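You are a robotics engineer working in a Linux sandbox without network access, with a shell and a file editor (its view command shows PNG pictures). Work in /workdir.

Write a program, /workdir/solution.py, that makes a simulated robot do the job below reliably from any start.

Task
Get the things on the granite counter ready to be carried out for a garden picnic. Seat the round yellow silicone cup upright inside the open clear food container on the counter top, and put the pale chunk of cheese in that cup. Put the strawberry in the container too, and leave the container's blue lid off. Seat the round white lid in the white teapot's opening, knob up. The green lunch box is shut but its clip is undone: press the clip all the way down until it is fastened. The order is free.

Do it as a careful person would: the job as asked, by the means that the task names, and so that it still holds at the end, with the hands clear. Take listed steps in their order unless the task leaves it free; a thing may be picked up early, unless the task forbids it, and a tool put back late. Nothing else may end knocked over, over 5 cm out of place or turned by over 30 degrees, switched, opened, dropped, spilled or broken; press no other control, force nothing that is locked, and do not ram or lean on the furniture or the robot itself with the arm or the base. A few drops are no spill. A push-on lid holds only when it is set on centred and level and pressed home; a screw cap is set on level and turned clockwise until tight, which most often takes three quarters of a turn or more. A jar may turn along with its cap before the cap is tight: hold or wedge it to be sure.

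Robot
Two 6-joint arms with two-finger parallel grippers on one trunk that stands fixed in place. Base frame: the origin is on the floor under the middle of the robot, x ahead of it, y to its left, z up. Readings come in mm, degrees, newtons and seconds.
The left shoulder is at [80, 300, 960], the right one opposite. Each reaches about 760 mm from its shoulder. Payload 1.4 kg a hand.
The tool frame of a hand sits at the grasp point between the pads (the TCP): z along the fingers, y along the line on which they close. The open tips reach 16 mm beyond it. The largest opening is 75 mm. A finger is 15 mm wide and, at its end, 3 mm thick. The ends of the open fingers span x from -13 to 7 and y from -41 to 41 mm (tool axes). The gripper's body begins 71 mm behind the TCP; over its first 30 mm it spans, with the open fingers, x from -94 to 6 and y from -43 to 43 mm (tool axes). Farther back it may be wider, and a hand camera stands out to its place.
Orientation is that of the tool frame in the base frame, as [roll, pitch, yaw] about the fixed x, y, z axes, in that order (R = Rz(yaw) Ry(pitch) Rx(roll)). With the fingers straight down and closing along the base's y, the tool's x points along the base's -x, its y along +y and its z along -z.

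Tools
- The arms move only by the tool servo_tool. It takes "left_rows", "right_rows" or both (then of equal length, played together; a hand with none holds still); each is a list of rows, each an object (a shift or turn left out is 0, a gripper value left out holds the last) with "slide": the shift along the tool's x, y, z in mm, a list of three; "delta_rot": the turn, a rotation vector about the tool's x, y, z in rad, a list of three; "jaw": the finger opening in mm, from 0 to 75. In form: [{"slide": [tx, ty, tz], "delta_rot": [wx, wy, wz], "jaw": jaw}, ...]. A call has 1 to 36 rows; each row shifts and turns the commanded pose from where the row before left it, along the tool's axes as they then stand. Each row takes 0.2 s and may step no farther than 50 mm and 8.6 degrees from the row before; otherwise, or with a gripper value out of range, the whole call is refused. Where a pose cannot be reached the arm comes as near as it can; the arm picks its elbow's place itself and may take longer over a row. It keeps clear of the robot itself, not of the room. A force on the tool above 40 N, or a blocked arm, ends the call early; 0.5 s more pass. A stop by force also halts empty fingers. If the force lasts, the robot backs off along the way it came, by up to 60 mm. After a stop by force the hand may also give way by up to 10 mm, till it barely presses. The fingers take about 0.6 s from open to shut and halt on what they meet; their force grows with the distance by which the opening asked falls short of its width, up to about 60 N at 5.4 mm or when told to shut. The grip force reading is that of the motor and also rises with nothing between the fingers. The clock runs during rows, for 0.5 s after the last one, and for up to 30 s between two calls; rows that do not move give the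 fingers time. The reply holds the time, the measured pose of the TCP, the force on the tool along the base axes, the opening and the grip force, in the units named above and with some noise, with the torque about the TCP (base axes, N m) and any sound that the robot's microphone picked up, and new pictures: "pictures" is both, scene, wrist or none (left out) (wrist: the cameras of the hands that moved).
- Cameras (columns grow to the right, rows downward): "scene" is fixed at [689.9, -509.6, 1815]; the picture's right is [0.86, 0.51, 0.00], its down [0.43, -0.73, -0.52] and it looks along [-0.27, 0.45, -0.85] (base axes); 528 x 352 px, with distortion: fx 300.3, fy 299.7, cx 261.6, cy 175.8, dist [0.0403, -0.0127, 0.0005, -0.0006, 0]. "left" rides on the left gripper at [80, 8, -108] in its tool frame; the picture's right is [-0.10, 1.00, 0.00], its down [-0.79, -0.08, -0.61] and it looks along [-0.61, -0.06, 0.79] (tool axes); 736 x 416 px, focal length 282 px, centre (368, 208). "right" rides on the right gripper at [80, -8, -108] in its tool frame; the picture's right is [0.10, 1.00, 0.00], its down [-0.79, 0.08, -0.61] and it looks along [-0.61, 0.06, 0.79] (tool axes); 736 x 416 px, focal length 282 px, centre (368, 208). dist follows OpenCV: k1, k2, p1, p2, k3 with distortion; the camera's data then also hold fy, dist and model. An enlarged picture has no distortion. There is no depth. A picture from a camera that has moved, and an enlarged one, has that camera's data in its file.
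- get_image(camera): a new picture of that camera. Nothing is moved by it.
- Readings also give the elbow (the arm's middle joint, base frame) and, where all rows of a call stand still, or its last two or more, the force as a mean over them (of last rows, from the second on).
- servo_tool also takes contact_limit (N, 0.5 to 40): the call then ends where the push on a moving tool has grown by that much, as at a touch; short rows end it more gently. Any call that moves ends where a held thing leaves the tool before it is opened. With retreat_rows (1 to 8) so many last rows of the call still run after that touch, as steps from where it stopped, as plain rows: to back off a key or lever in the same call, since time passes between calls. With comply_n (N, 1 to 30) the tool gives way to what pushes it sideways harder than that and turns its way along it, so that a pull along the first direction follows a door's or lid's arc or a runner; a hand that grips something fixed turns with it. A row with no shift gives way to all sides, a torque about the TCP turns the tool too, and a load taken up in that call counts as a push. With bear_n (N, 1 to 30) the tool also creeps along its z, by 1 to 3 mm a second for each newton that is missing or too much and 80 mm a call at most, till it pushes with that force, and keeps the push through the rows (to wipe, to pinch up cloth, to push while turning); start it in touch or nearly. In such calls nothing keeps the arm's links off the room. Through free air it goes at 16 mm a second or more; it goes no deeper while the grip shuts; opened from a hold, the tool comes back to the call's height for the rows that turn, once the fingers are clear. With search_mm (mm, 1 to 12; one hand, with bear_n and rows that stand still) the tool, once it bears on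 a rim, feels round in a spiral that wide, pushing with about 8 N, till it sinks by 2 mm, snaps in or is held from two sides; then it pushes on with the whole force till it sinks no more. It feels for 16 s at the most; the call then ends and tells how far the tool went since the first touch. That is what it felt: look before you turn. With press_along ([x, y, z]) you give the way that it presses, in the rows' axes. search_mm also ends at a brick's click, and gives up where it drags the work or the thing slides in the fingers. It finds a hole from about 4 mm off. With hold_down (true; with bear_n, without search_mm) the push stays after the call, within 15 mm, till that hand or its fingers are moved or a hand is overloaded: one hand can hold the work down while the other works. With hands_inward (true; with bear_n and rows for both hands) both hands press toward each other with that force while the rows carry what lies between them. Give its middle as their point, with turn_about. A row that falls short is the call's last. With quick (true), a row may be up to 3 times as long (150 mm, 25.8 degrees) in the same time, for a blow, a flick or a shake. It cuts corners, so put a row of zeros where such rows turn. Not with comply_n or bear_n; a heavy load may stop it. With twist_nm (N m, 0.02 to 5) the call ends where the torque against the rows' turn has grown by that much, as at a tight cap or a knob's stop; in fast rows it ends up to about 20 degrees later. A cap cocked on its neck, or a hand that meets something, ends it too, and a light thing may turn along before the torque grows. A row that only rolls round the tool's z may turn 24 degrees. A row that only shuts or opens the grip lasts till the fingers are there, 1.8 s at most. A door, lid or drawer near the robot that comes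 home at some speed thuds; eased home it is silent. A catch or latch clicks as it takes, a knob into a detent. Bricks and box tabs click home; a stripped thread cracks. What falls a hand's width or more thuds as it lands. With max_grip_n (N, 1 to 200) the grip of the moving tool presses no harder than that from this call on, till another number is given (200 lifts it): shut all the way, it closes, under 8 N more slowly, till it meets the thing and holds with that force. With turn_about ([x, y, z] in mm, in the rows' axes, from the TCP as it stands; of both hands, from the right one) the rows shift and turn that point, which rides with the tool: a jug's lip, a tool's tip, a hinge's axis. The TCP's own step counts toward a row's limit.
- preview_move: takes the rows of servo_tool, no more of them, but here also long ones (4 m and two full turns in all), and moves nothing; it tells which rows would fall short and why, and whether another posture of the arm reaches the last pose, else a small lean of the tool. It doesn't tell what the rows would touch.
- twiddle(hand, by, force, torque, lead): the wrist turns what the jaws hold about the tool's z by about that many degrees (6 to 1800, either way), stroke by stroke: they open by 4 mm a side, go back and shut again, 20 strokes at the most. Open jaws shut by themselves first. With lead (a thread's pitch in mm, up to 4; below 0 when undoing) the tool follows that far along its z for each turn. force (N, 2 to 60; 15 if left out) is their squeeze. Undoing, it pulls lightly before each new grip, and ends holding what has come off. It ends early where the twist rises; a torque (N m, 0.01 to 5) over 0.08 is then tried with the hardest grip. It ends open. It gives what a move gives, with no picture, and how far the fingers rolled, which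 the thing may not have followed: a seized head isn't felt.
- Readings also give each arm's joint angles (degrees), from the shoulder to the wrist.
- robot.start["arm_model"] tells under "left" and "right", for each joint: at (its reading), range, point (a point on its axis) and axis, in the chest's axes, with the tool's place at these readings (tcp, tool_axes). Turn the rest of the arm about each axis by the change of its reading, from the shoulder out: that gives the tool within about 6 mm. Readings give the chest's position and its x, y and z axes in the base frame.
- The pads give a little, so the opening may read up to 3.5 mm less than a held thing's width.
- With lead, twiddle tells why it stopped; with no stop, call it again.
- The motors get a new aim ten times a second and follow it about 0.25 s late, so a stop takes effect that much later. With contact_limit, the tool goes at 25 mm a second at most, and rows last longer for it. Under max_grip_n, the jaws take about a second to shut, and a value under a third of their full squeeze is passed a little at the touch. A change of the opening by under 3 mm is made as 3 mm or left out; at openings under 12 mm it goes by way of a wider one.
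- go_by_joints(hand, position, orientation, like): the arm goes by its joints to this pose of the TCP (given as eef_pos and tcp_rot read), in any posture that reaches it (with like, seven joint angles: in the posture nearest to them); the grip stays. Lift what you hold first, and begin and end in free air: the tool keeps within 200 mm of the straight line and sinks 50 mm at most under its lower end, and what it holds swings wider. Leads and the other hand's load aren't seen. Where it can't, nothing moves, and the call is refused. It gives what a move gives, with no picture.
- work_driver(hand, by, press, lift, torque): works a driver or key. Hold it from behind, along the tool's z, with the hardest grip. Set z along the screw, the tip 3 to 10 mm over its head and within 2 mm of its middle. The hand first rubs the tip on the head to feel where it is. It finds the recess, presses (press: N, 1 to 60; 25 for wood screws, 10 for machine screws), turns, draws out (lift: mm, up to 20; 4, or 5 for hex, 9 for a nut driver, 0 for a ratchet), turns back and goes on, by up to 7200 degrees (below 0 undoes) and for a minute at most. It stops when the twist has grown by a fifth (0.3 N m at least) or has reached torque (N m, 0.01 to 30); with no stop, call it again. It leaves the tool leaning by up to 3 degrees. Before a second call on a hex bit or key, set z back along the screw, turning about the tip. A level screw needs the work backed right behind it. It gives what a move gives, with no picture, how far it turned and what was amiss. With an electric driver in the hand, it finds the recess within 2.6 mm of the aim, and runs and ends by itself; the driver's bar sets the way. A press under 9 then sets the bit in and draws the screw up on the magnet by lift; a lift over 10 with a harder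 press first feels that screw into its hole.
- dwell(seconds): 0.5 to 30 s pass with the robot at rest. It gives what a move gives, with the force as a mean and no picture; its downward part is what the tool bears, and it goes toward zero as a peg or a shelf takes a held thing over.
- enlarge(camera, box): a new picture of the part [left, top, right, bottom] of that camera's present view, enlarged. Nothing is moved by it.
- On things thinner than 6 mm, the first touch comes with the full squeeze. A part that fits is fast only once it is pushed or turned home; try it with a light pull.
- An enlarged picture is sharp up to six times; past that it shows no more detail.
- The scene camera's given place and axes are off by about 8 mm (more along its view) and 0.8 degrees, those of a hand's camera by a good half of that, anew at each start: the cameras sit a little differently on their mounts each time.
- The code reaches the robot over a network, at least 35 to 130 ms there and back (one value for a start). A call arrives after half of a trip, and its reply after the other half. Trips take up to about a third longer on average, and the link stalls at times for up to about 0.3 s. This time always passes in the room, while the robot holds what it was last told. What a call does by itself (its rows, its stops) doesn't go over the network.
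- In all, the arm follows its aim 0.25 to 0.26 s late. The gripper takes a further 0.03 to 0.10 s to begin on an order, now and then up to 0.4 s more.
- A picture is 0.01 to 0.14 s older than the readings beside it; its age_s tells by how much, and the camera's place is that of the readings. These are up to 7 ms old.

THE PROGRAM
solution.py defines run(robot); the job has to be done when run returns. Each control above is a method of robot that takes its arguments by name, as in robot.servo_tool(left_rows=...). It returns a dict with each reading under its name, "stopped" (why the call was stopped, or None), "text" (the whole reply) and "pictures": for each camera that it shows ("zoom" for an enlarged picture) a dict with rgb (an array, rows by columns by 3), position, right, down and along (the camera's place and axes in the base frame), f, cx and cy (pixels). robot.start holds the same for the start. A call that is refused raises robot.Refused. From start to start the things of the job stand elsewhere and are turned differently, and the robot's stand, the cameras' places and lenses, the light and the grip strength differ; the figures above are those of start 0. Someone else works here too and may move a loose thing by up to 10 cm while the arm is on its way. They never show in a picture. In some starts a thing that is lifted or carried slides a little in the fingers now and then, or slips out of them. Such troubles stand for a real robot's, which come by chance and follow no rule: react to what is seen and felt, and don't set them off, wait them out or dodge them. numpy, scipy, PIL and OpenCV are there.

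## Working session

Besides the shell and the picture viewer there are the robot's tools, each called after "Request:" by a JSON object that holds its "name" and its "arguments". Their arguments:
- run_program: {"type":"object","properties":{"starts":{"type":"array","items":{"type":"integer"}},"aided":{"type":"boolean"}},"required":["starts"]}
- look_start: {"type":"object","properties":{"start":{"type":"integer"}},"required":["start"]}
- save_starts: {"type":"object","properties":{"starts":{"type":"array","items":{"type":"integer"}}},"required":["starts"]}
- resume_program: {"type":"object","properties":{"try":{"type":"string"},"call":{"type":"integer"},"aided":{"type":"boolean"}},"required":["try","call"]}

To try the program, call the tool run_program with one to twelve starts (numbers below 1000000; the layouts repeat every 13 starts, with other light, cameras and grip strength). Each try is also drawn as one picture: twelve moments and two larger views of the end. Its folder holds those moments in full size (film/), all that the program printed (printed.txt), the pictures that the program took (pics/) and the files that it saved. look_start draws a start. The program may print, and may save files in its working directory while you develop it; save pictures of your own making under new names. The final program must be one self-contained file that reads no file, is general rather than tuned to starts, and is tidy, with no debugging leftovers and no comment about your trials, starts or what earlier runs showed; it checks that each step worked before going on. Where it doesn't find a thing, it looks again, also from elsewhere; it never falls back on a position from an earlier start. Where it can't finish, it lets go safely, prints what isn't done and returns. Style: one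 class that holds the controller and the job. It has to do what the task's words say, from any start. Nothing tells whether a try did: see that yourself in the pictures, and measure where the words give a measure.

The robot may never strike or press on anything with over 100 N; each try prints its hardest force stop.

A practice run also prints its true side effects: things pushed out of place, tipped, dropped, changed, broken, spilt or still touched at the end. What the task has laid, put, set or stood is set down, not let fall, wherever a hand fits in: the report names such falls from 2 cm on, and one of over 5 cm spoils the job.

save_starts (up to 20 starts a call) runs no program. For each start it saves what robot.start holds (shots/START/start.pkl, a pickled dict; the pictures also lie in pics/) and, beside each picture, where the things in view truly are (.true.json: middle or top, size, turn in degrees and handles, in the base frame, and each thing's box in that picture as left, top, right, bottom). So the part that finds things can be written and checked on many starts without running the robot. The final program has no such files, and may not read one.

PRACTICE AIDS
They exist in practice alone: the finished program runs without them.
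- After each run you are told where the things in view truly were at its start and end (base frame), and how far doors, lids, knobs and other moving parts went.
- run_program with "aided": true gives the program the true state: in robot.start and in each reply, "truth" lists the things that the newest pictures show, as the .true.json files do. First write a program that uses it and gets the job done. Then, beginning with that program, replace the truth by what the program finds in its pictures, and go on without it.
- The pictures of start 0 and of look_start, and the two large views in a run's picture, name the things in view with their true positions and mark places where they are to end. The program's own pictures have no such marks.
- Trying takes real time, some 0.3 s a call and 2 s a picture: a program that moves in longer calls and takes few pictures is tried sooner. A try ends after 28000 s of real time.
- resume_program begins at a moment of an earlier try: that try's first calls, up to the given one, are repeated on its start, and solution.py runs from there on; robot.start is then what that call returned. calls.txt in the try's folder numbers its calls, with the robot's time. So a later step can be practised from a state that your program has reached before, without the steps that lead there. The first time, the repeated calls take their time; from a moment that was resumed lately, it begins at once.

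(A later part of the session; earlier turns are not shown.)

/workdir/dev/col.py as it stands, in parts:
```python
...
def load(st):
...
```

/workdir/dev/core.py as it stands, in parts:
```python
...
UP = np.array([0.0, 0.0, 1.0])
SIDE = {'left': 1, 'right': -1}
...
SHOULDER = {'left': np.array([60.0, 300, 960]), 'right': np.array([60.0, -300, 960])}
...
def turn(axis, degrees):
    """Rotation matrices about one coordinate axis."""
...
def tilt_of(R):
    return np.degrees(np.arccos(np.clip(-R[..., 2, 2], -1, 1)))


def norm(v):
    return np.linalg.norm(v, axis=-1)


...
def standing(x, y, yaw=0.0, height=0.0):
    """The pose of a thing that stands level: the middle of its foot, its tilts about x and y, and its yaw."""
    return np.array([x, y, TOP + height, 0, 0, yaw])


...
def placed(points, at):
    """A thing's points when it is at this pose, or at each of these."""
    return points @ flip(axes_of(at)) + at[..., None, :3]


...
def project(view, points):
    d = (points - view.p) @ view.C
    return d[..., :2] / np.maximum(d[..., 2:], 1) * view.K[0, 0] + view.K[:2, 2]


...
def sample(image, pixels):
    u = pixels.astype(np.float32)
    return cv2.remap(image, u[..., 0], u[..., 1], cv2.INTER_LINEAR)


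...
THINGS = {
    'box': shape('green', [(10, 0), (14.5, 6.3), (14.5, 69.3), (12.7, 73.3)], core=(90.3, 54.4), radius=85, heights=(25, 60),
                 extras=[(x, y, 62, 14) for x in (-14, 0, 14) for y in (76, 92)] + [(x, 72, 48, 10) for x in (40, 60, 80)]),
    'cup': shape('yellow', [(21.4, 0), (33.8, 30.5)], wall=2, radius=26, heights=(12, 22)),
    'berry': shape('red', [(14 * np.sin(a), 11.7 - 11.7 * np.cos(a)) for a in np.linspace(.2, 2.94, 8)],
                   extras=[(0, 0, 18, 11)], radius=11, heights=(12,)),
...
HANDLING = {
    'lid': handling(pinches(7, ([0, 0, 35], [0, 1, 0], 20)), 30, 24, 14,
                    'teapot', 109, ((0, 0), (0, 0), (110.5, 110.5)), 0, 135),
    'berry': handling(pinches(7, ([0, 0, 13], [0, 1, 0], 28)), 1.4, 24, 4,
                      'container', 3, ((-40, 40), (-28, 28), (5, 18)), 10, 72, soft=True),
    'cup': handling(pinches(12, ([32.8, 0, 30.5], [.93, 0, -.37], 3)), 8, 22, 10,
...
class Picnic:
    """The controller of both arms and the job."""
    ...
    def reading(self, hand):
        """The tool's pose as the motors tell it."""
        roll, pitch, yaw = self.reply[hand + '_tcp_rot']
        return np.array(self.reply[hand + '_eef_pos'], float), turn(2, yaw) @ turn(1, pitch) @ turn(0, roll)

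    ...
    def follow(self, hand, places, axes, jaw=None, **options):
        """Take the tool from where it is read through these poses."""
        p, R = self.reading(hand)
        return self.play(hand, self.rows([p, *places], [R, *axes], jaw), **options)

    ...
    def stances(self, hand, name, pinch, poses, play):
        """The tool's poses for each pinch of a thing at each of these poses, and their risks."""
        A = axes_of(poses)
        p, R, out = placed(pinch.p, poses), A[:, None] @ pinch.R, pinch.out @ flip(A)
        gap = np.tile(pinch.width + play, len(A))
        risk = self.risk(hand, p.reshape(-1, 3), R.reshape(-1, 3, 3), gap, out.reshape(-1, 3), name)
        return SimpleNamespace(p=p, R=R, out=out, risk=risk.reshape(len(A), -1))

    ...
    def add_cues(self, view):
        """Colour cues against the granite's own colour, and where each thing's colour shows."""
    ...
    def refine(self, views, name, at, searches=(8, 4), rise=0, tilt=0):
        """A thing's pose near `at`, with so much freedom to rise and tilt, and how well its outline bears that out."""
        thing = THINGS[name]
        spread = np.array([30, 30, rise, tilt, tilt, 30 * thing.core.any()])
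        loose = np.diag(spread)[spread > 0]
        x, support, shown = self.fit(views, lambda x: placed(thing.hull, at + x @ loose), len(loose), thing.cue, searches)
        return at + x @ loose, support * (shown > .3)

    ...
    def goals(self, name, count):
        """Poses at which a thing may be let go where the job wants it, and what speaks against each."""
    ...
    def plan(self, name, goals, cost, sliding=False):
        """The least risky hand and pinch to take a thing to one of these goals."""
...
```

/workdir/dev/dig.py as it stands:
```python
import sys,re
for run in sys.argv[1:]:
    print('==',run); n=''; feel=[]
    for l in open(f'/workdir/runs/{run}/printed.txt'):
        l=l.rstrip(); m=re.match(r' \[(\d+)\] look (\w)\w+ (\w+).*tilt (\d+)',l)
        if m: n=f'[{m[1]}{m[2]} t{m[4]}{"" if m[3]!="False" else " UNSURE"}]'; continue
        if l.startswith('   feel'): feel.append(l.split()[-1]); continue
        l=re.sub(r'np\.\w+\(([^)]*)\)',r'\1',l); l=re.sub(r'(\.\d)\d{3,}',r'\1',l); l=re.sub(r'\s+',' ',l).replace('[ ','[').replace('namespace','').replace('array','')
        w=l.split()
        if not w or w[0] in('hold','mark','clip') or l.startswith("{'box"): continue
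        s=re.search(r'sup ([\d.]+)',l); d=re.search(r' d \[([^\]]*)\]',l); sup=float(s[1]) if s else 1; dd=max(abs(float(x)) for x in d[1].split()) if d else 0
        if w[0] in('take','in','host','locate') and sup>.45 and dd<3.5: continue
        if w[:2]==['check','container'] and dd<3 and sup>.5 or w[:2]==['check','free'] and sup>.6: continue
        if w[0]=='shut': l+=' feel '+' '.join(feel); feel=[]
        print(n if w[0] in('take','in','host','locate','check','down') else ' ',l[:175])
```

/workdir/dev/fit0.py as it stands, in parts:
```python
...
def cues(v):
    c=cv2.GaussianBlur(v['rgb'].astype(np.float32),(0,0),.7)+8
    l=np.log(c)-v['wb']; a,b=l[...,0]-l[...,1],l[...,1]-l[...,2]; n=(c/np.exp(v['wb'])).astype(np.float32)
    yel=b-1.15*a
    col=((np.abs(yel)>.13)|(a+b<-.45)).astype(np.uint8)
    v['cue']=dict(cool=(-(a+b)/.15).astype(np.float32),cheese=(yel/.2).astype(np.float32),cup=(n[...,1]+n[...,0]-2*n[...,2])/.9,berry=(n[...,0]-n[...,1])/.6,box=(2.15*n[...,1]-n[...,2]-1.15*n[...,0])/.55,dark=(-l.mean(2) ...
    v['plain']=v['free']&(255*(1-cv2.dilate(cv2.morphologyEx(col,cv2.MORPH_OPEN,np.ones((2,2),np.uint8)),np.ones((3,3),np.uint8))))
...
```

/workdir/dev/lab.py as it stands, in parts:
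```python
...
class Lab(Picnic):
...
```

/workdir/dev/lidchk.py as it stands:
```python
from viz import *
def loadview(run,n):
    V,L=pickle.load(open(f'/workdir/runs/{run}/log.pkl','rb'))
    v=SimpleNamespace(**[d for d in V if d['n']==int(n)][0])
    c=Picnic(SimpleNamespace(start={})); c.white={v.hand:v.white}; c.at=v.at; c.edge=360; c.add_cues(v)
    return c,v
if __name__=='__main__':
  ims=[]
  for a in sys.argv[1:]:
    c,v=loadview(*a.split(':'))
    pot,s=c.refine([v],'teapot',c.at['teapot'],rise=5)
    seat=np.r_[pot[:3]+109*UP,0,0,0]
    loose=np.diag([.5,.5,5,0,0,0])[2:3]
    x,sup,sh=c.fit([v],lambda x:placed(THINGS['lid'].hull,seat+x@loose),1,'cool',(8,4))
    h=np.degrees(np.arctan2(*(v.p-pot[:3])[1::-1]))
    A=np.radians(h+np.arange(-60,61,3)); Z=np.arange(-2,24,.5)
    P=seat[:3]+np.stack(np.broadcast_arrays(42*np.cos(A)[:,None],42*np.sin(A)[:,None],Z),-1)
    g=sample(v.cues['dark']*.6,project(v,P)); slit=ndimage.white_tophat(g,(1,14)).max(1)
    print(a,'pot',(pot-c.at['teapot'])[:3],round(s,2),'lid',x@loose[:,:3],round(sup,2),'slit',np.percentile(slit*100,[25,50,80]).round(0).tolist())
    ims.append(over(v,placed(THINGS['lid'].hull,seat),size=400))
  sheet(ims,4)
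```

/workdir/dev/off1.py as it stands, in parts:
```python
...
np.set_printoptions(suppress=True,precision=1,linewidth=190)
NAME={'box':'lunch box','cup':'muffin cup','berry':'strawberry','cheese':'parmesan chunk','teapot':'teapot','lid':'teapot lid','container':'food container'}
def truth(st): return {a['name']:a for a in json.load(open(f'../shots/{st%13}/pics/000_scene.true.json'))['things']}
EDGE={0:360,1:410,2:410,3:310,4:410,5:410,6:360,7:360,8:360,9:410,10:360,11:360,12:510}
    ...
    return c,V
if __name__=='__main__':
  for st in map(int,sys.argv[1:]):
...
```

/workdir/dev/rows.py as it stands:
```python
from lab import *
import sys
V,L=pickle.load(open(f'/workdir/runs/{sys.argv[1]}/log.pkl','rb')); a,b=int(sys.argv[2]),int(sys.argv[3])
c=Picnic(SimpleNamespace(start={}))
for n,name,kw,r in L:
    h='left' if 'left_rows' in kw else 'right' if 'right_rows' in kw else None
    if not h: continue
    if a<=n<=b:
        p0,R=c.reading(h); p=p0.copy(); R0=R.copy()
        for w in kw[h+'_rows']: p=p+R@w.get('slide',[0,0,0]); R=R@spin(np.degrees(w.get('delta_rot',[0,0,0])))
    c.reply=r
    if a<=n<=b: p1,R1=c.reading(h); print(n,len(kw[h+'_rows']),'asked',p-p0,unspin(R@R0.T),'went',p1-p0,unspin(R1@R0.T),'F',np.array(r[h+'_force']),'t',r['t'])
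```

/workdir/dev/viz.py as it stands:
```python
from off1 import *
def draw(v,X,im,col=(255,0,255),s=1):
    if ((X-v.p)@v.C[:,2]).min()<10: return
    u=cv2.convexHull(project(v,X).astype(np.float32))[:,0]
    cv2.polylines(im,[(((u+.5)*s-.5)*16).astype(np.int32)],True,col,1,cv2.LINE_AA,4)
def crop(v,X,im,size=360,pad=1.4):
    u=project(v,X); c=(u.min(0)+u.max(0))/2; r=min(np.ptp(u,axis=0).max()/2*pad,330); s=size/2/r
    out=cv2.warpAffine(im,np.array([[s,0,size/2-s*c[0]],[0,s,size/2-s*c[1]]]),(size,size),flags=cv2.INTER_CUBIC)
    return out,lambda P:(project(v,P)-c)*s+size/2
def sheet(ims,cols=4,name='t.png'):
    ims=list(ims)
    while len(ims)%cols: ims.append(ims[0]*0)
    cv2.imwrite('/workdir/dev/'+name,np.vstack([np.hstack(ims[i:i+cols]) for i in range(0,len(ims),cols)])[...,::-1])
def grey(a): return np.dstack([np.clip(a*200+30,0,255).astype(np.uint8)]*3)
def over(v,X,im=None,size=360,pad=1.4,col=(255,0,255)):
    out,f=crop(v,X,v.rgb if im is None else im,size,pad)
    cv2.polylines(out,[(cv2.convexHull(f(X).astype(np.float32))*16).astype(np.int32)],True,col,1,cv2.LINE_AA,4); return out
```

```bash
cd /workdir/dev; python3 rows.py 040_start3 93 108; grep -h "down lid" ../runs/0{28,34,39,40}*/printed.txt | cut -c1-170
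```

```text
93 13 asked [128.8 -11.9 139.2] [ 0.3  0.1 -4.7] went [124.2  -9.  149.5] [ 0.7 -0.7 -4.1] F [-9.2 -0.3 -8.6] t 141.1
95 3 asked [ 42.2   0.8 -40. ] [-0.1 -1.9 -0.8] went [ 41.5   0.2 -34.9] [-0.2 -1.8 -0.9] F [-12.8   0.   -7.4] t 142.8
96 1 asked [  6.5   0.7 -10.6] [ 0.1 -0.1  0.1] went [ 7.3  0.5 -7.5] [ 0.1 -0.6 -0. ] F [6.6 0.9 3.7] t 143.5
97 1 asked [ 0.   0.2 -9. ] [-0.2  2.   0.2] went [  0.   -0.5 -13.7] [-0.2  2.1  0. ] F [-5.4 -0.1 -4.2] t 144.3
98 1 asked [-0.4  0.9 -3.4] [ 0.  -0.   0.1] went [ 0.6  1.4 -6.3] [-0.2  0.5  0. ] F [-12.9  -1.7  -7.3] t 145.1
100 1 asked [-1.3  0.2  4.8] [ 0.4 -3.4  0. ] went [ 1.9 -0.1 -1.9] [ 0.3 -2.7  0. ] F [13.9  1.   4.9] t 146.5
101 1 asked [-3.   0.3  6.5] [ 0. -0.  0.] went [-1.5 -1.   6. ] [ 0.1 -0.5 -0.1] F [-1.4 -0.5 -2.5] t 147.4
102 1 asked [-1.7  1.3  0.6] [0. 0. 0.] went [-1.6  2.   1.9] [ 0.  -0.1  0.2] F [12.9  0.4  4.7] t 148.2
103 36 asked [ -4.5   2.5 -30. ] [0. 0. 0.] went [ -1.5   0.2 -11.3] [ 0.  -3.  -0.8] F [5.9 0.7 3.2] t 156.0
104 23 asked [ 3.8 -2.6 12.2] [0. 0. 0.] went [-4.  -1.9  4.5] [-0.1  1.9  0.1] F [-7.2 -0.5 -3.8] t 161.1
106 4 asked [0. 0. 0.] [0. 0. 0.] went [0.4 0.7 3.1] [ 0.3 -0.2  0.3] F [-6.2 -0.9 -2.6] t 162.8
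107 3 asked [-1.9 -0.9 19. ] [-0.2  0.2 -0.3] went [-0.7 -0.2 22.4] [ 0.  -0.8 -0.1] F [-0.5 -0.1 -0.5] t 163.9
108 2 asked [-10.   -2.   37.7] [-0.1 -0.6 -0.3] went [-10.5  -2.3  38.1] [-0.2 -0.5 -0.3] F [-10.7  -1.2  -7.4] t 164.9
   down lid [ 620.8 -294.7 1045.5] [ -0.2  -0.2 179.7] d [0.3 0.  1. ] sup 0.00 gap 18.7 29.9 TRUE [ 610. -295. 1046.] -141.0 0
   down lid [ 747.4 -291.6 1048.6] [   0.    -0.6 -178.9] d [ 0.7 -0.5  4.1] sup 0.00 gap 18.6 24.9 TRUE [ 746. -290. 1049.] -8.0 1
   down lid [ 747.8 -291.5 1049.2] [-0.1 -1.   0.7] d [ 1.1 -0.1  4.7] sup 0.00 gap 18.6 28.3 TRUE [ 747. -291. 1049.] -8.0 2
   down lid [ 792.7 -277.1 1045.4] [-0.  -0.1  1.4] d [-0.3 -0.3  0.9] sup 0.00 gap 19.1 28.0 TRUE [ 786. -279. 1051.] 66.0 1
   down lid [ 791.  -277.6 1046.8] [ 0.2 -0.2  3.5] d [-0.8 -0.2  2.3] sup 0.00 gap 19.2 26.3 TRUE [ 786. -280. 1046.] 73.0 1
   down lid [ 749.2 -292.7 1046.2] [   0.3   -1.  -179.8] d [ 0.6 -1.6  1.7] sup 0.00 gap 18.6 25.8 TRUE [ 748. -291. 1046.] -11.0 0
   down lid [ 755.5 -290.9 1043.4] [  -0.1   -1.4 -179.4] d [ 6.7  0.4 -1.1] sup 0.00 gap 18.4 29.0 TRUE [ 750. -289. 1044.] -13.0 1
   down lid [ 745.4 -292.3 1049.2] [ -0.1  -1.6 179.8] d [-3.3 -0.8  4.7] sup 0.00 gap 18.4 28.0 TRUE [ 744. -290. 1048.] -15.0 5
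   down lid [ 747.4 -290.1 1045.6] [ -0.5  -0.6 179.5] d [0.3 3.6 1.1] sup 0.00 gap 18.4 28.1 TRUE [ 745. -291. 1046.] -17.0 0
   down lid [ 745.7 -296.6 1048.8] [ 0.3 -0.4 -0.2] d [-0.7 -1.9  4.3] sup 0.00 gap 18.4 28.3 TRUE [ 745. -295. 1048.] -17.0 1
   down lid [ 600.7 -312.3  933.1] [ -0.1  -2.2 168.9] d [ 7.4  0.7 -2.9] sup 0.00 gap 18.6 29.4 TRUE [ 597. -312.  935.] 68.0 1
   down lid [ 789.8 -346.6 1050. ] [ -0.1  -1.2 176.9] d [-0.2  1.9  5.5] sup 0.00 gap 18.9 28.1 TRUE [ 787. -346. 1050.] 66.0 0
   down lid [ 761.4 -235.4 1044.1] [-0.1 -2.1 -4.3] d [ 4.   2.2 -0.4] sup 0.00 gap 18.7 26.0 TRUE [ 755. -235. 1044.] 133.0 1
   down lid [ 519.2 -237.7  941.9] [ 0.7 -4.6  5.3] d [17.5  3.2  6. ] sup 0.00 gap 19.0 29.3 TRUE [ 511. -234.  935.] 3.0 1
   down lid [ 672.3 -247.2 1049. ] [-0.2 -1.1  4.6] d [-4.3 -1.3  4.5] sup 0.00 gap 18.8 29.7 TRUE [ 677. -239. 1049.] -3.0 2
   down lid [ 539.  -198.3  934.1] [   0.7   -3.2 -173.4] d [13.3  3.2 -1.8] sup 0.00 gap 18.7 27.8 TRUE [ 537. -194.  935.] -166.0 1
   down lid [ 534.8 -140.4  933.5] [ 1.3 -3.  20.8] d [10.1  4.  -2.4] sup 0.00 gap 18.7 28.0 TRUE [ 533. -139.  934.] -154.0 1
   down lid [ 538.1 -190.8  934. ] [   0.8   -3.1 -166.5] d [13.5  4.2 -1.9] sup 0.00 gap 18.3 26.6 TRUE [ 536. -189.  934.] -152.0 1
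   down lid [ 536.7 -133.9  934.2] [   0.6   -2.3 -170.9] d [10.6  6.1 -1.7] sup 0.00 gap 18.7 25.9 TRUE [ 535. -130.  935.] -154.0 1
   down lid [ 536.3 -184.8  933.8] [ 1.2 -2.8 14.6] d [12.1  3.  -2.1] sup 0.00 gap 18.3 26.6 TRUE [ 534. -182.  934.] -150.0 1
   down lid [ 533.5 -176.4  933.4] [   0.4   -3.5 -173.2] d [10.6  1.7 -2.6] sup 0.00 gap 18.7 26.7 TRUE [ 531. -172.  935.] -155.0 1
```

```bash
cd /workdir/dev; cat > v5.py <<'E'
from lidchk import *
ims=[]
for a in sys.argv[1:]:
    run,ns=a.split(':')
    for n in ns.split(','):
        c,v=loadview(run,n); pot=c.at['teapot']; seat=np.r_[pot[:3]+109*UP,0,0,0]; X=placed(THINGS['lid'].hull,seat)
        ims.append(crop(v,X,v.rgb,size=300)[0]); ims.append(over(v,X,grey(v.cues['cool']/2),size=300))
sheet(ims,6)
E
grep -B2 "check teapot" ../runs/040_start3/printed.txt ../runs/040_start2/printed.txt ../runs/040_start12/printed.txt| grep look | cut -c1-130
```

```text
../runs/040_start3/printed.txt- [110] look right 168 moved [ 1.  -1.3  0.4] at [ 624.9 -249.2 1084. ] tilt 49
../runs/040_start3/printed.txt- [112] look right 137 moved [1.3 3.  0.5] at [ 620.1 -218.6 1086. ] tilt 55
../runs/040_start3/printed.txt- [114] look right 252 moved [ 2.3 -2.2  1.5] at [ 628.4 -301.4 1091. ] tilt 63
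../runs/040_start2/printed.txt- [57] look right 172 moved [ 0.8 -3.3 -0.6] at [ 688.2 -240.7 1075. ] tilt 62
../runs/040_start2/printed.txt- [59] look right 241 moved [-0.7 -0.9  1.4] at [ 688.4 -216.8 1089. ] tilt 66
../runs/040_start2/printed.txt- [61] look right 151 moved [ 0.3 -0.1 -1.2] at [ 693.7 -256.5 1055.3] tilt 64
../runs/040_start12/printed.txt- [91] look right 210 moved [ 0.6 -1.3 -0.3] at [ 709.6 -351.7 1082.4] tilt 63
../runs/040_start12/printed.txt- [93] look right 113 moved [-0.7 -1.2  0.3] at [ 719.1 -329.3 1084.1] tilt 65
../runs/040_start12/printed.txt- [95] look right 53 moved [0.3 1.6 0.3] at [ 711.7 -363.6 1090.9] tilt 72
../runs/040_start12/printed.txt- [99] look right 84 moved [0.1 0.9 0.4] at [ 712.6 -366.4 1059.4] tilt 68
../runs/040_start12/printed.txt- [101] look right 135 moved [-0.2 -2.   0.3] at [ 712.  -379.3 1060.4] tilt 66
../runs/040_start12/printed.txt- [103] look right 115 moved [-0.7 -0.8  0. ] at [ 726.6 -303.7 1076.8] tilt 70
../runs/040_start12/printed.txt- [107] look right 91 moved [-0.2 -0.3  0. ] at [ 712.4 -366.  1056. ] tilt 68
../runs/040_start12/printed.txt- [109] look right 119 moved [-0.   0.6  0.1] at [ 725.4 -305.7 1091. ] tilt 71
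../runs/040_start12/printed.txt- [111] look right 131 moved [0.3 0.7 0.6] at [ 713.8 -373.3 1053.9] tilt 65
```

```bash
cd /workdir/dev; python3 v5.py 040_start3:110,112,114 040_start2:57,59,61 040_start12:91,93,95
```

```text
(no output)
```

View /workdir/dev/t.png

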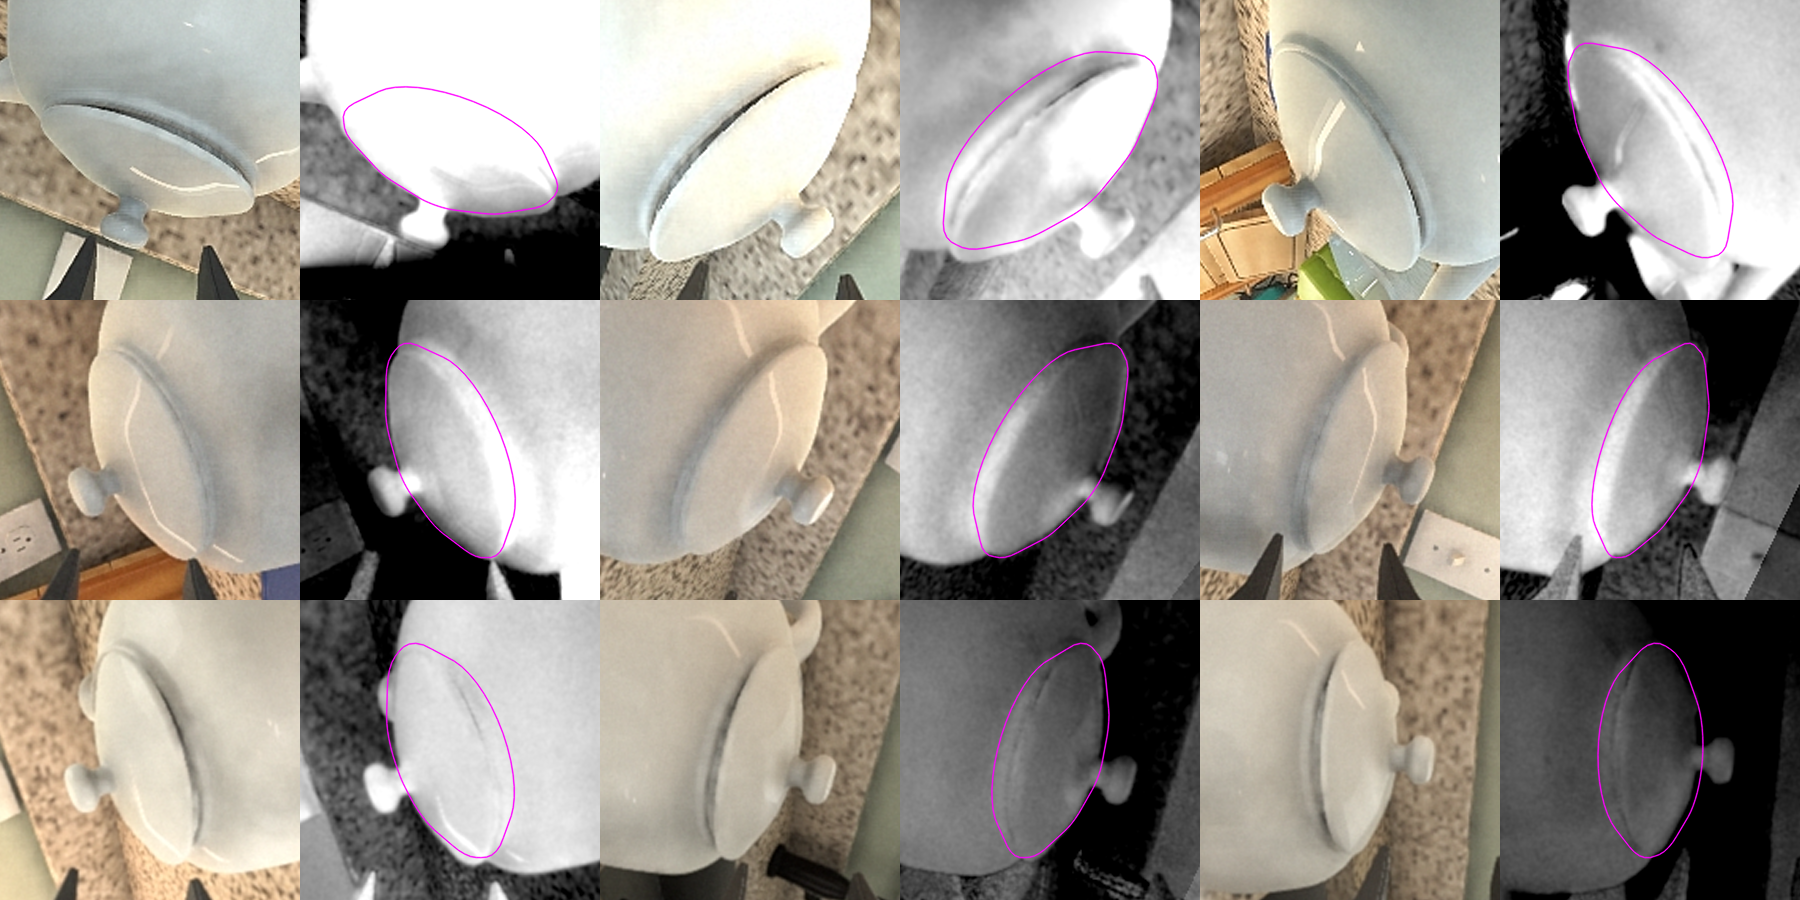

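```bash
cd /workdir/dev; cat > slit.py <<'E'
from viz import *
import os,re
def slit(view,seat):
    heading=np.arctan2(*(view.p-seat[:3])[1::-1])+np.linspace(-1,1,41)[:,None]
    band=seat[:3]+np.stack(np.broadcast_arrays(42*np.cos(heading),42*np.sin(heading),np.arange(-2,24,.5)),-1)
    return ndimage.black_tophat(sample(view.grey,project(view,band)),(1,14)).max(1)
for run in sorted(os.listdir('../runs')):
    if run<'034' or not os.path.exists(f'../runs/{run}/log.pkl'): continue
    V,L=pickle.load(open(f'../runs/{run}/log.pkl','rb')); T={n:r.get('truth',[]) for n,_,_,r in L}; out=[]
    for d in V:
        t=[a for a in T.get(d['n'],[]) if a['name']=='teapot lid']
        if not t or not 1041<t[0]['centre'][2]<1047 or d.get('zoom') or 'teapot' not in d['at'] or d['gaps'][d['hand']]<22: continue
        v=SimpleNamespace(**d); v.grey=np.log(v.rgb.mean(2,dtype=np.float32)+10); seat=np.r_[v.at['teapot'][:3]+109*UP,0,0,0]; u=project(v,seat[:3]); dist=norm(v.p-seat[:3])
        if dist>270 or not (60<u[0]<676 and 50<u[1]<366): continue
        s=slit(v,seat); out.append(f"{d['n']}:t{t[0]['tilt']} dip{np.degrees(np.arcsin((v.p[2]-seat[2])/dist)):.0f} {np.percentile(s,50)*100:.0f}/{np.percentile(s,75)*100:.0f}")
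    if out: print(run,' | '.join(out))
E
python3 slit.py
```

```text
034_start1 60:t6 dip20 40/48 | 62:t6 dip37 30/44 | 64:t6 dip22 47/55 | 97:t6 dip24 44/56
034_start9 61:t6 dip25 42/48 | 63:t6 dip30 34/44 | 65:t6 dip21 38/44 | 97:t0 dip23 14/21
039_start1 60:t0 dip20 16/20 | 63:t0 dip25 28/40 | 98:t0 dip20 14/19 | 101:t0 dip26 15/19 | 140:t0 dip22 25/41 | 143:t0 dip24 14/29 | 176:t0 dip21 28/35 | 179:t0 dip26 12/24 | 223:t0 dip21 17/19 | 226:t0 dip25 23/33
040_start12 91:t7 dip25 28/42 | 93:t7 dip23 33/47 | 95:t7 dip26 30/45 | 97:t7 dip29 32/39 | 99:t7 dip20 33/39 | 101:t7 dip18 28/57 | 103:t7 dip18 34/54 | 105:t7 dip29 33/39 | 107:t7 dip20 35/48 | 109:t7 dip21 33/47 | 111:t7 dip17 34/58 | 117:t7 dip29 35/44
040_start2 57:t0 dip23 9/12 | 59:t0 dip21 16/20 | 61:t0 dip19 13/18
040_start3 110:t5 dip22 52/71 | 112:t5 dip23 60/92 | 114:t5 dip22 38/56
```

```bash
cd /workdir/dev; cat > v6.py <<'E'
from lidchk import *
# crops of a thing: name RUN:n,n
name=sys.argv[1]; ims=[]; C={}
for a in sys.argv[2:]:
    run,ns=a.split(':'); V,L=pickle.load(open(f'/workdir/runs/{run}/log.pkl','rb'))
    for n in ns.split(','):
        v=SimpleNamespace(**[d for d in V if d['n']==int(n)][0]); c=Picnic(SimpleNamespace(start={})); c.white={v.hand:v.white}; c.at=v.at; c.edge=360; c.add_cues(v)
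        at,s=c.refine([v],name,c.at[name]); X=placed(THINGS[name].hull,at); im=over(v,X,size=240,pad=1.7); cv2.putText(im,f'{n} {s:.2f}',(2,14),0,.5,(0,0,255),1)
        ims.append(im); ims.append(over(v,X,grey(v.cues[THINGS[name].cue]/2),size=240,pad=1.7))
sheet(ims,6)
E
for r in 040_start3 040_start5 040_start2 040_start12; do echo $r $(grep -B1 -E "(take|check|locate) berry" ../runs/$r/printed.txt | grep -oE "^ \[[0-9]+\]|(take|check|locate) berry" | tr -d '\n' | sed 's/berry//g' | cut -c1-400); done; grep -h "check berry" ../runs/040*/printed.txt | cut -c1-150
```

```text
040_start3 [117]take [120]take [123]take [160]locate [162]take [165]take [168]take [196]take [199]take [202]take [207]locate [209]take [212]take [215]take [259]locate [262]locate [264]locate [267]take [270]take [273]take [320]locate [323]locate [326]take [329]take [332]take [337]locate [340]locate [343]locate [367]take [370]take [373]take
040_start5 [223]take [226]take [229]take check check [266]take [270]take [273]take check check check
040_start2 [63]take [69]take [73]take check
040_start12 [215]take [217]take [222]take [246]take [249]take [255]take check check
   check berry [ 557.8 -154.   925.6] [0. 0. 0.] d [-12.1  -6.8  -3. ] sup 0.48 fill 0.49 TRUE [ 554. -151.  932.] -129.0 40
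   check berry [ 557.8 -153.9  925.6] [0. 0. 0.] d [-12.1  -6.6  -3. ] sup 0.38 fill 0.74 TRUE [ 554. -151.  932.] -129.0 40
   check berry [551.6 -35.6 928.6] [ 0.   0.  11.8] d [-7.7  1.4  0. ] sup 0.55 fill 0.50 TRUE [547. -32. 932.] -18.0 45
   check berry [524.5  15.7 928.6] [  0.    0.  -11.6] d [ 1.2 -0.1  3. ] sup 0.33 fill 0.42 TRUE [525.  18. 928.] -66.0 23
   check berry [524.   15.1 928.6] [  0.    0.  -11.6] d [ 0.6 -0.7  3. ] sup 0.48 fill 0.42 TRUE [525.  18. 928.] -66.0 23
   check berry [606.5  15.1 928.6] [  0.   0. -48.] d [-0.6 -0.8  0. ] sup 0.47 fill 0.23 TRUE [607.  19. 932.] -105.0 23
   check berry [607.5  17.3 928.6] [  0.    0.  -47.9] d [0.4 1.5 0. ] sup 0.42 fill 0.53 TRUE [607.  19. 932.] -105.0 23
   check berry [607.9  17.  928.6] [  0.    0.  -47.6] d [0.6 1.4 0. ] sup 0.41 fill 0.37 TRUE [607.  19. 932.] -105.0 23
```

```bash
cd /workdir/dev; grep -B3 "check berry" ../runs/040_start{5,2,12}/printed.txt | grep -oE "start[0-9]+/printed.txt- \[[0-9]+\]" | tr '\n' ' '; python3 v6.py berry 040_start3:117,123,160,196,199,202 040_start2:63,69,73 040_start12:215,222,246
```

```text
start5/printed.txt- [262] start5/printed.txt- [264] start5/printed.txt- [324] start5/printed.txt- [327] start5/printed.txt- [330] start2/printed.txt- [96] start12/printed.txt- [276] start12/printed.txt- [278] 
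```

View /workdir/dev/t.png

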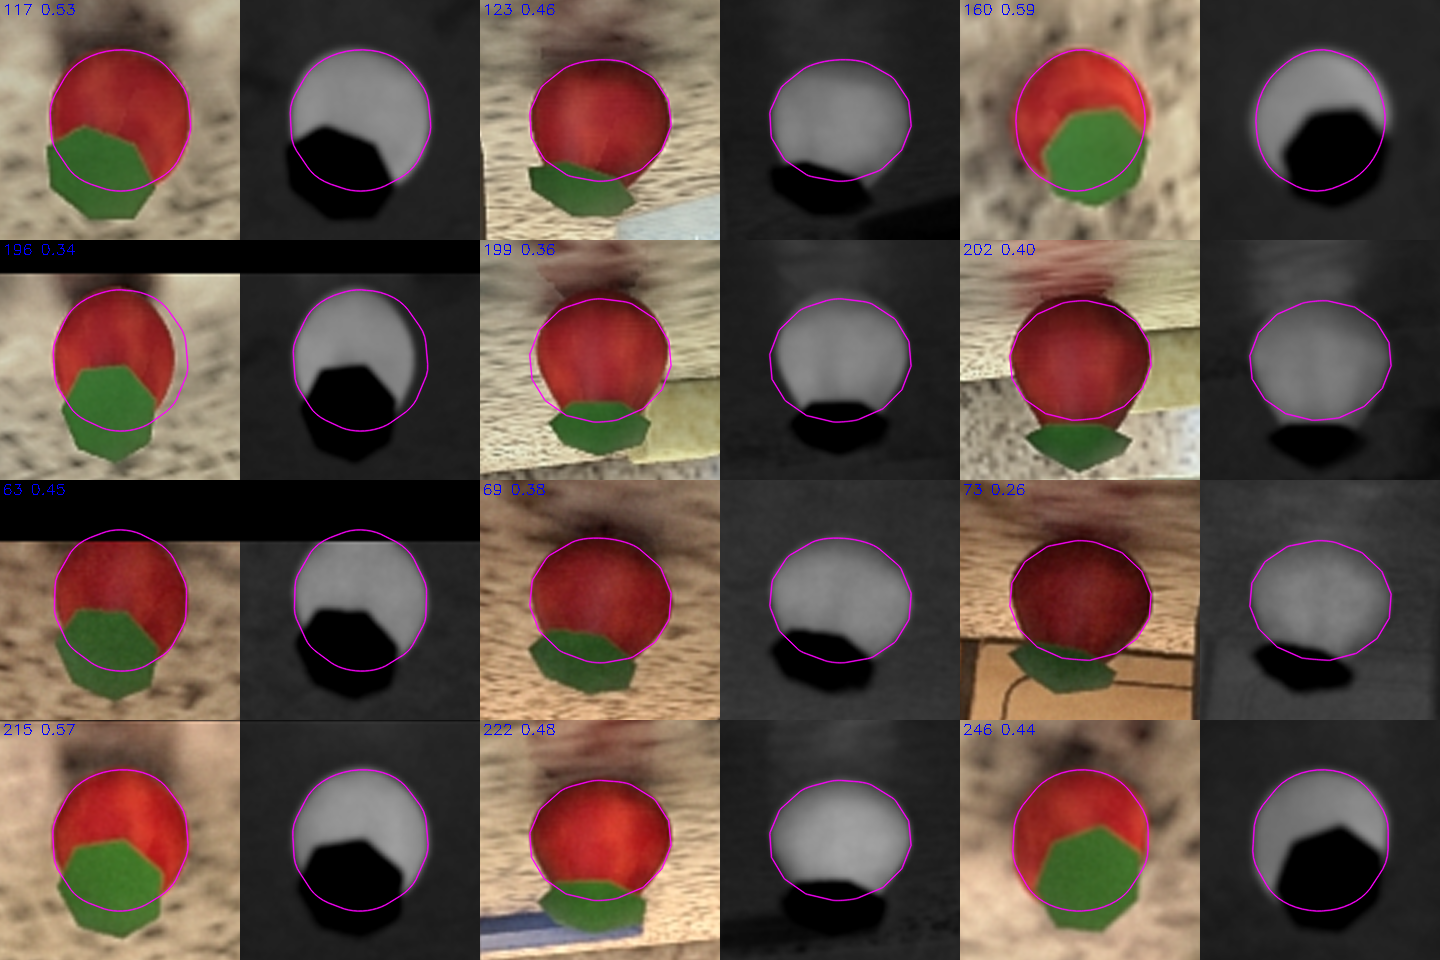

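```bash
cd /workdir/dev; cat > plan3.py <<'E'
from off1 import *
def world(st):
    c=Picnic(SimpleNamespace(start={})); c.edge=EDGE[st%13]; T=truth(st)
    for h in SIDE:
        s=SIDE[h]; c.mount[h]=(np.array([80,8*s,-108.]),np.array([[-.1*s,1,0],[-.79,-.08*s,-.61],[-.61,-.06*s,.79]]).T)
    for n in THINGS:
        t=T[NAME[n]]; c.at[n]=standing(*t['centre'][:2],t['yaw'] if n!='box' else 90)
    c.at['teapot'][:2]+=3.7*turn(2,c.at['teapot'][5])[:2,0]; c.at['box'][0]+=3.6
    return c
def putrisk(c,name):
    how=HANDLING[name]; g,cost=c.goals(name,600); out=[]
    for h in SIDE:
        S=c.stances(h,name,how.pinch,g,how.narrow); r=S.risk+cost[:,None]; i,k=np.unravel_index(r.argmin(),r.shape); out.append((r.min(),h[0],tilt_of(S.R[i,k]),g[i]))
    return min(out,key=lambda a:a[0])
if __name__=='__main__':
  for st in range(13):
    c=world(st); at=c.at['container']; s=f"L{st} span {min(norm(at[:2]-x[:2]) for x in SHOULDER.values()):.0f} yaw {at[5]%180:.0f}"
    for n in ('berry','cup','cheese'):
        r=putrisk(c,n); p=c.plan(n,*c.goals(n,600)); s+=f' | {n} put {r[0]:.1f}{r[1]} t{r[2]:.0f} plan {p.risk:.1f}{p.hand[0]}'
        c.at[n]=standing(*r[3][[0,1,5]],HANDLING[n].rest+(3 if n=='cheese' else 0))
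    p=c.plan('lid',*c.goals('lid',600)); print(s,f'| lid {p.risk:.1f}',flush=True)
E
time python3 plan3.py
```

```text
L0 span 545 yaw 15 | berry put 2.6l t28 plan 3.2l | cup put 1.8l t34 plan 2.4l | cheese put 0.5l t40 plan 1.1l | lid 0.4
L1 span 605 yaw 173 | berry put 6.1r t41 plan 5.5r | cup put 2.9r t48 plan 6.5l | cheese put 1.0r t48 plan 1.4r | lid 2.0
L2 span 583 yaw 7 | berry put 4.0r t46 plan 7.8l | cup put 2.3r t37 plan 2.6r | cheese put 0.5r t43 plan 1.1r | lid 3.0
L3 span 627 yaw 115 | berry put 9.0l t47 plan 9.1l | cup put 3.2l t44 plan 3.3l | cheese put 1.3l t52 plan 2.0l | lid 1.2
L4 span 601 yaw 95 | berry put 3.1r t49 plan 3.9r | cup put 3.4r t41 plan 3.1r | cheese put 0.6r t48 plan 1.8r | lid 1.0
L5 span 611 yaw 19 | berry put 6.8l t50 plan 5.6l | cup put 4.9l t41 plan 4.7l | cheese put 0.7l t45 plan 1.2l | lid 0.7
L6 span 555 yaw 172 | berry put 3.4l t29 plan 3.5l | cup put 2.0l t24 plan 1.9l | cheese put 0.5l t40 plan 0.6l | lid 1.2
L7 span 568 yaw 90 | berry put 2.2r t39 plan 2.1r | cup put 1.8l t35 plan 2.2l | cheese put 0.5r t38 plan 0.7l | lid 0.6
L8 span 548 yaw 176 | berry put 3.9r t29 plan 3.5r | cup put 1.6r t36 plan 2.5l | cheese put 0.6l t50 plan 0.9r | lid 2.5
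L9 span 584 yaw 1 | berry put 4.4r t43 plan 3.4r | cup put 2.9r t40 plan 4.5l | cheese put 0.7l t50 plan 1.6r | lid 3.6
L10 span 546 yaw 4 | berry put 3.2l t29 plan 4.2l | cup put 1.7l t22 plan 1.5l | cheese put 0.5l t40 plan 0.9r | lid 0.8
L11 span 567 yaw 101 | berry put 3.0l t47 plan 3.7l | cup put 1.3l t32 plan 1.7l | cheese put 0.5l t40 plan 1.4l | lid 1.4
L12 span 727 yaw 169 | berry put 26.5r t58 plan 28.5l | cup put 18.9r t67 plan 18.7r | cheese put 42.7r t69 plan 80.7r | lid 1.5
real	2m28.139s
user	3m46.857s
sys	0m11.647s
```

```bash
cd /workdir/dev; python3 rows.py 040_start3 130 148 | cut -c1-150; grep -E "^ \[1(2[5-9]|[34].)\]" ../runs/040_start3/printed.txt | cut -c1-140; python3 dig.py 040_start5 | sed -n '/mark berry/,$p' | head -5; grep -A42 "mark berry" ../runs/040_start5/printed.txt | grep -vE "hold|look" | cut -c1-190
```

```text
130 3 asked [ 0.1 -0.  18.2] [-0. -0. -0.] went [-0.6  0.8  8.4] [ 0.4  1.  -0. ] F [-2.2  0.9 -2.8] t 213.1
131 2 asked [ 0.8 -0.8 23.8] [-0.4 -1.1  0. ] went [ 1.2 -0.1 22. ] [-0.2 -0.7 -0.1] F [-4.4  0.9 -3.1] t 214.1
133 10 asked [193.5  15.3  51.1] [ 11.5 -13.8 -27.7] went [192.1  15.   63.2] [ 11.6 -14.7 -27.3] F [-14.4   1.5  -6. ] t 218.3
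135 1 asked [  1.7  -1.2 -11.7] [ 0.1  1.6 -0.4] went [ 2.3 -1.4 -5.4] [ 0.1  0.8 -0.1] F [-15.8   3.   -6.5] t 219.5
136 3 asked [  0.2  -0.1 -29. ] [ 0.7  3.7 -0.3] went [  0.7  -0.6 -29.8] [ 0.5  3.8 -0.6] F [-4.2  1.5 -1.6] t 220.9
137 1 asked [-0.5  0.5 -7.1] [ 0.2 -0.1  0.3] went [ -2.2   1.1 -27.2] [ 0.5  2.6 -0. ] F [11.7 -2.   2.8] t 221.6
138 2 asked [ 1.9 -0.7 18.9] [ 0.  0. -0.] went [ 3.  -0.6 41.5] [-0.6 -3.2  0. ] F [-11.2   2.1  -4.2] t 222.6
139 3 asked [ -1.4   0.  -21.2] [-0. -0. -0.] went [ -4.6  -0.1 -40.6] [ 0.7  3.1 -0.1] F [14.3 -2.3  4.2] t 223.8
140 2 asked [ 3.5  0.  18. ] [ 0.  0. -0.] went [ 5.9 -0.3 39.6] [-0.7 -3.3  0.1] F [-12.3   2.6  -4.5] t 224.7
141 3 asked [ -2.7   0.4 -20.1] [-0. -0. -0.] went [ -4.5   0.9 -44.1] [ 0.7  3.4 -0.1] F [15.  -3.6  3.9] t 225.9
142 3 asked [ 2.1 -0.6 22.4] [ 0.   0.1 -0. ] went [ 1.5 -0.4 41.2] [-0.6 -2.7  0. ] F [-12.4   3.1  -6. ] t 227.1
143 2 asked [  0.4  -0.1 -17.5] [-0. -0. -0.] went [ -1.7   0.6 -40. ] [0.7 3.2 0. ] F [16.7 -3.5  2.7] t 228.0
144 3 asked [ 2.4 -0.8 20.9] [ 0.   0.1 -0. ] went [ 4.6 -1.2 46.1] [-0.7 -3.6 -0.1] F [-7.7  3.4 -2.3] t 229.2
145 3 asked [ -2.6   0.5 -23.4] [-0.  -0.1 -0. ] went [ -6.2   1.3 -45.5] [0.7 3.3 0.1] F [15.  -2.9  3.7] t 230.3
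146 10 asked [-147.    -8.     8.5] [-9.   7.  15.1] went [-145.    -7.4   23. ] [-9.9  4.6 14.8] F [-2.5  0.6  1. ] t 233.3
148 1 asked [ -2.4  -1.4 -13.6] [ 0.6  2.9 -0.1] went [ -3.9  -1.  -17.6] [ 0.8  2.9 -0.1] F [-4.2  1.4 -2.9] t 234.5
 [132] look left 387 moved [ 0.  -0.2 -0.1] at [457.1 138.  964.6] tilt 39
 [134] look left 385 moved [-0.2  1.4 -5.5] at [ 650.6  149.1 1017.3] tilt 47
 [147] look left 349 moved [2.2 1.3 1.8] at [504.8 145.7 986.6] tilt 42
mark berry call 330
cup namespace(risk=np.float64(2.1892571328528727), hand='left', pinch=np.int64(17), yaw=np.float64(240.0), goal=array([ 631. ,   54. ,  927.5,    0.7,    2.1, -150.3]))
   take cup [648.  188.8 929.2] [  0.   0. 240.] d [-0.5  0.3  0. ] sup 0.92 fill 0.95 TRUE [650. 190. 930.] 46.0 0
   take cup [648.1 188.6 929.2] [  0.   0. 240.] d [ 0.1 -0.2  0. ] sup 0.73 fill 0.93 TRUE [650. 190. 930.] 46.0 0
   take cup [648.2 188.6 929.2] [  0.   0. 240.] d [0. 0. 0.] sup 0.65 fill 0.93 TRUE [650. 190. 930.] 46.0 0
   shut cup gap 3.5 8.9 TRUE [649. 186. 931.] 45.0 3
   in hand cup [646.8 186.4 966.4] [   1.6    2.5 -118.5] d [-2.  -0.1  2.7] sup 0.93 fill 0.76 gap 3.5 9.6 TRUE [649. 186. 966.] 45.0 3
   put risk 2.1919670711201302 [14.9  4.1 17.6]
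   in hand cup [ 628.8   58.2 1013.9] [  -2.4    2.1 -144.4] d [ 0.   0.1 -0.2] sup 0.92 fill 0.76 gap 3.5 9.0 TRUE [ 630.   58. 1014.] 19.0 5
   host container [615.2  44.2 942.8] [ 0.   0.  18.2] d [ 0.2 -0.3  0. ] sup 0.91 fill 0.86 gap 3.5 9.0 TRUE [616.  46. 943.] -161.0 0
   in hand cup [628.5  53.5 969.1] [  -1.6    4.2 -145.1] d [ 0.1  0.  -0.2] sup 0.78 fill 0.72 gap 3.5 9.1 TRUE [630.  53. 969.] 18.0 3
   host container [615.4  44.3 942.8] [ 0.   0.  18.8] d [ 0.4 -0.2  0. ] sup 0.80 fill 0.79 gap 3.5 9.1 TRUE [616.  46. 943.] -161.0 0
   down cup [628.7  52.8 947.2] [  -1.7    3.6 -145.2] d [ 0.  -0.9  0.4] sup 0.00 gap 3.5 9.2 TRUE [630.  53. 947.] 18.0 4
   check container [615.2  45.2 942.8] [ 0.   0.  19.2] d [0.2 0.7 0. ] sup 0.75 TRUE [617.  47. 943.] -161.0 0
   check cup [637.   52.7 932.2] [   0.    0. -145.] d [ 9.1 -0.4  0. ] sup 0.40 fill 0.90 TRUE [644.  60. 943.] 17.0 33
   check free cup [637.8  54.4 931.7] [   5.5   -0.9 -145. ] d [10.1  2.8 -0.4] sup 0.43 TRUE [644.  60. 943.] 17.0 33
   check container [615.2  44.8 942.8] [ 0.   0.  18.8] d [-0.  -0.4  0. ] sup 0.76 TRUE [617.  47. 943.] -161.0 0
   check cup [637.6  54.5 932.2] [   0.     0.  -145.4] d [9.6 2.  0. ] sup 0.35 fill 0.93 TRUE [644.  60. 943.] 17.0 33
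   check free cup [636.7  56.  936.4] [   6.8   -2.5 -145.4] d [9.5 5.2 4.3] sup 0.46 TRUE [644.  60. 943.] 17.0 33
   check container [615.5  44.9 942.8] [ 0.   0.  18.9] d [0.3 0.1 0. ] sup 0.78 TRUE [617.  47. 943.] -161.0 0
   check cup [637.4  54.4 932.2] [   0.     0.  -145.3] d [9.2 1.7 0. ] sup 0.36 fill 0.85 TRUE [644.  60. 943.] 17.0 33
   check free cup [640.4  55.4 933. ] [   1.8   -8.7 -145.3] d [14.5  3.1  1. ] sup 0.41 TRUE [644.  60. 943.] 17.0 33
mark cup call 366
cheese namespace(risk=np.float64(1.8768372954515613), hand='left', pinch=np.int64(18), yaw=np.float64(4.29877266667589), goal=array([635.3,  55.2, 938.3,   3.1,  -5.1, -37.6]))
   take cheese [453.1 129.2 927. ] [0.  0.  3.8] d [0.6 0.2 0. ] sup 0.88 fill 0.93 TRUE [454. 131. 927.] -176.0 0
   take cheese [453.4 129.1 927. ] [0.  0.  4.2] d [ 0.4 -0.   0. ] sup 0.75 fill 0.76 TRUE [454. 131. 927.] -176.0 0
   take cheese [454.  129.1 927. ] [0.  0.  3.9] d [ 0.5 -0.1  0. ] sup 0.68 fill 0.19 TRUE [454. 131. 927.] -176.0 0
   shut cheese gap 32.0 3.3 TRUE [454. 130. 927.] -176.0 0
```

```bash
cd /workdir; cat > solution.py <<'E'
import sys
sys.path.insert(0,'/workdir/dev')
from lab import *
def run(robot):
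    c=Lab(robot,'/workdir/runs/040_start3/surveyed.pkl'); h='right'; z0=c.reading(h)[0][2]; f=open('log.txt','w')
    def seq(tag,steps):
        out=[]; cum=0
        for dz in steps:
            p,R=c.reading(h); dz=np.atleast_1d(dz); c.follow(h,[p+UP*d for d in np.cumsum(dz)],[R]*len(dz)); cum+=dz.sum(); out.append(f"{cum:.0f}:{c.reading(h)[0][2]-z0:.1f}({c.reply[h+'_force'][2]:.0f})")
        print(tag,*out,file=f)
    seq('still',[0,0])
    seq('2mm',[-2]*10+[2]*20+[-2]*10)
    seq('5mm',[-5]*4+[5]*8+[-5]*4)
    seq('10mm',[-10]*2+[10]*4+[-10]*2)
    seq('loops',[[-10,0,0,0,10],[10,0,0,0,-10],[-10,0,0,0,10],[10,0,0,0,-10],[10,10,0,-10,-10],[-10,-10,0,10,10]])
    seq('pause',[[-10,0,0,0,0,0],[0],[10,0,0,0,0,0],[0],-10,0,10,0])
E
```

```text
(no output)
```

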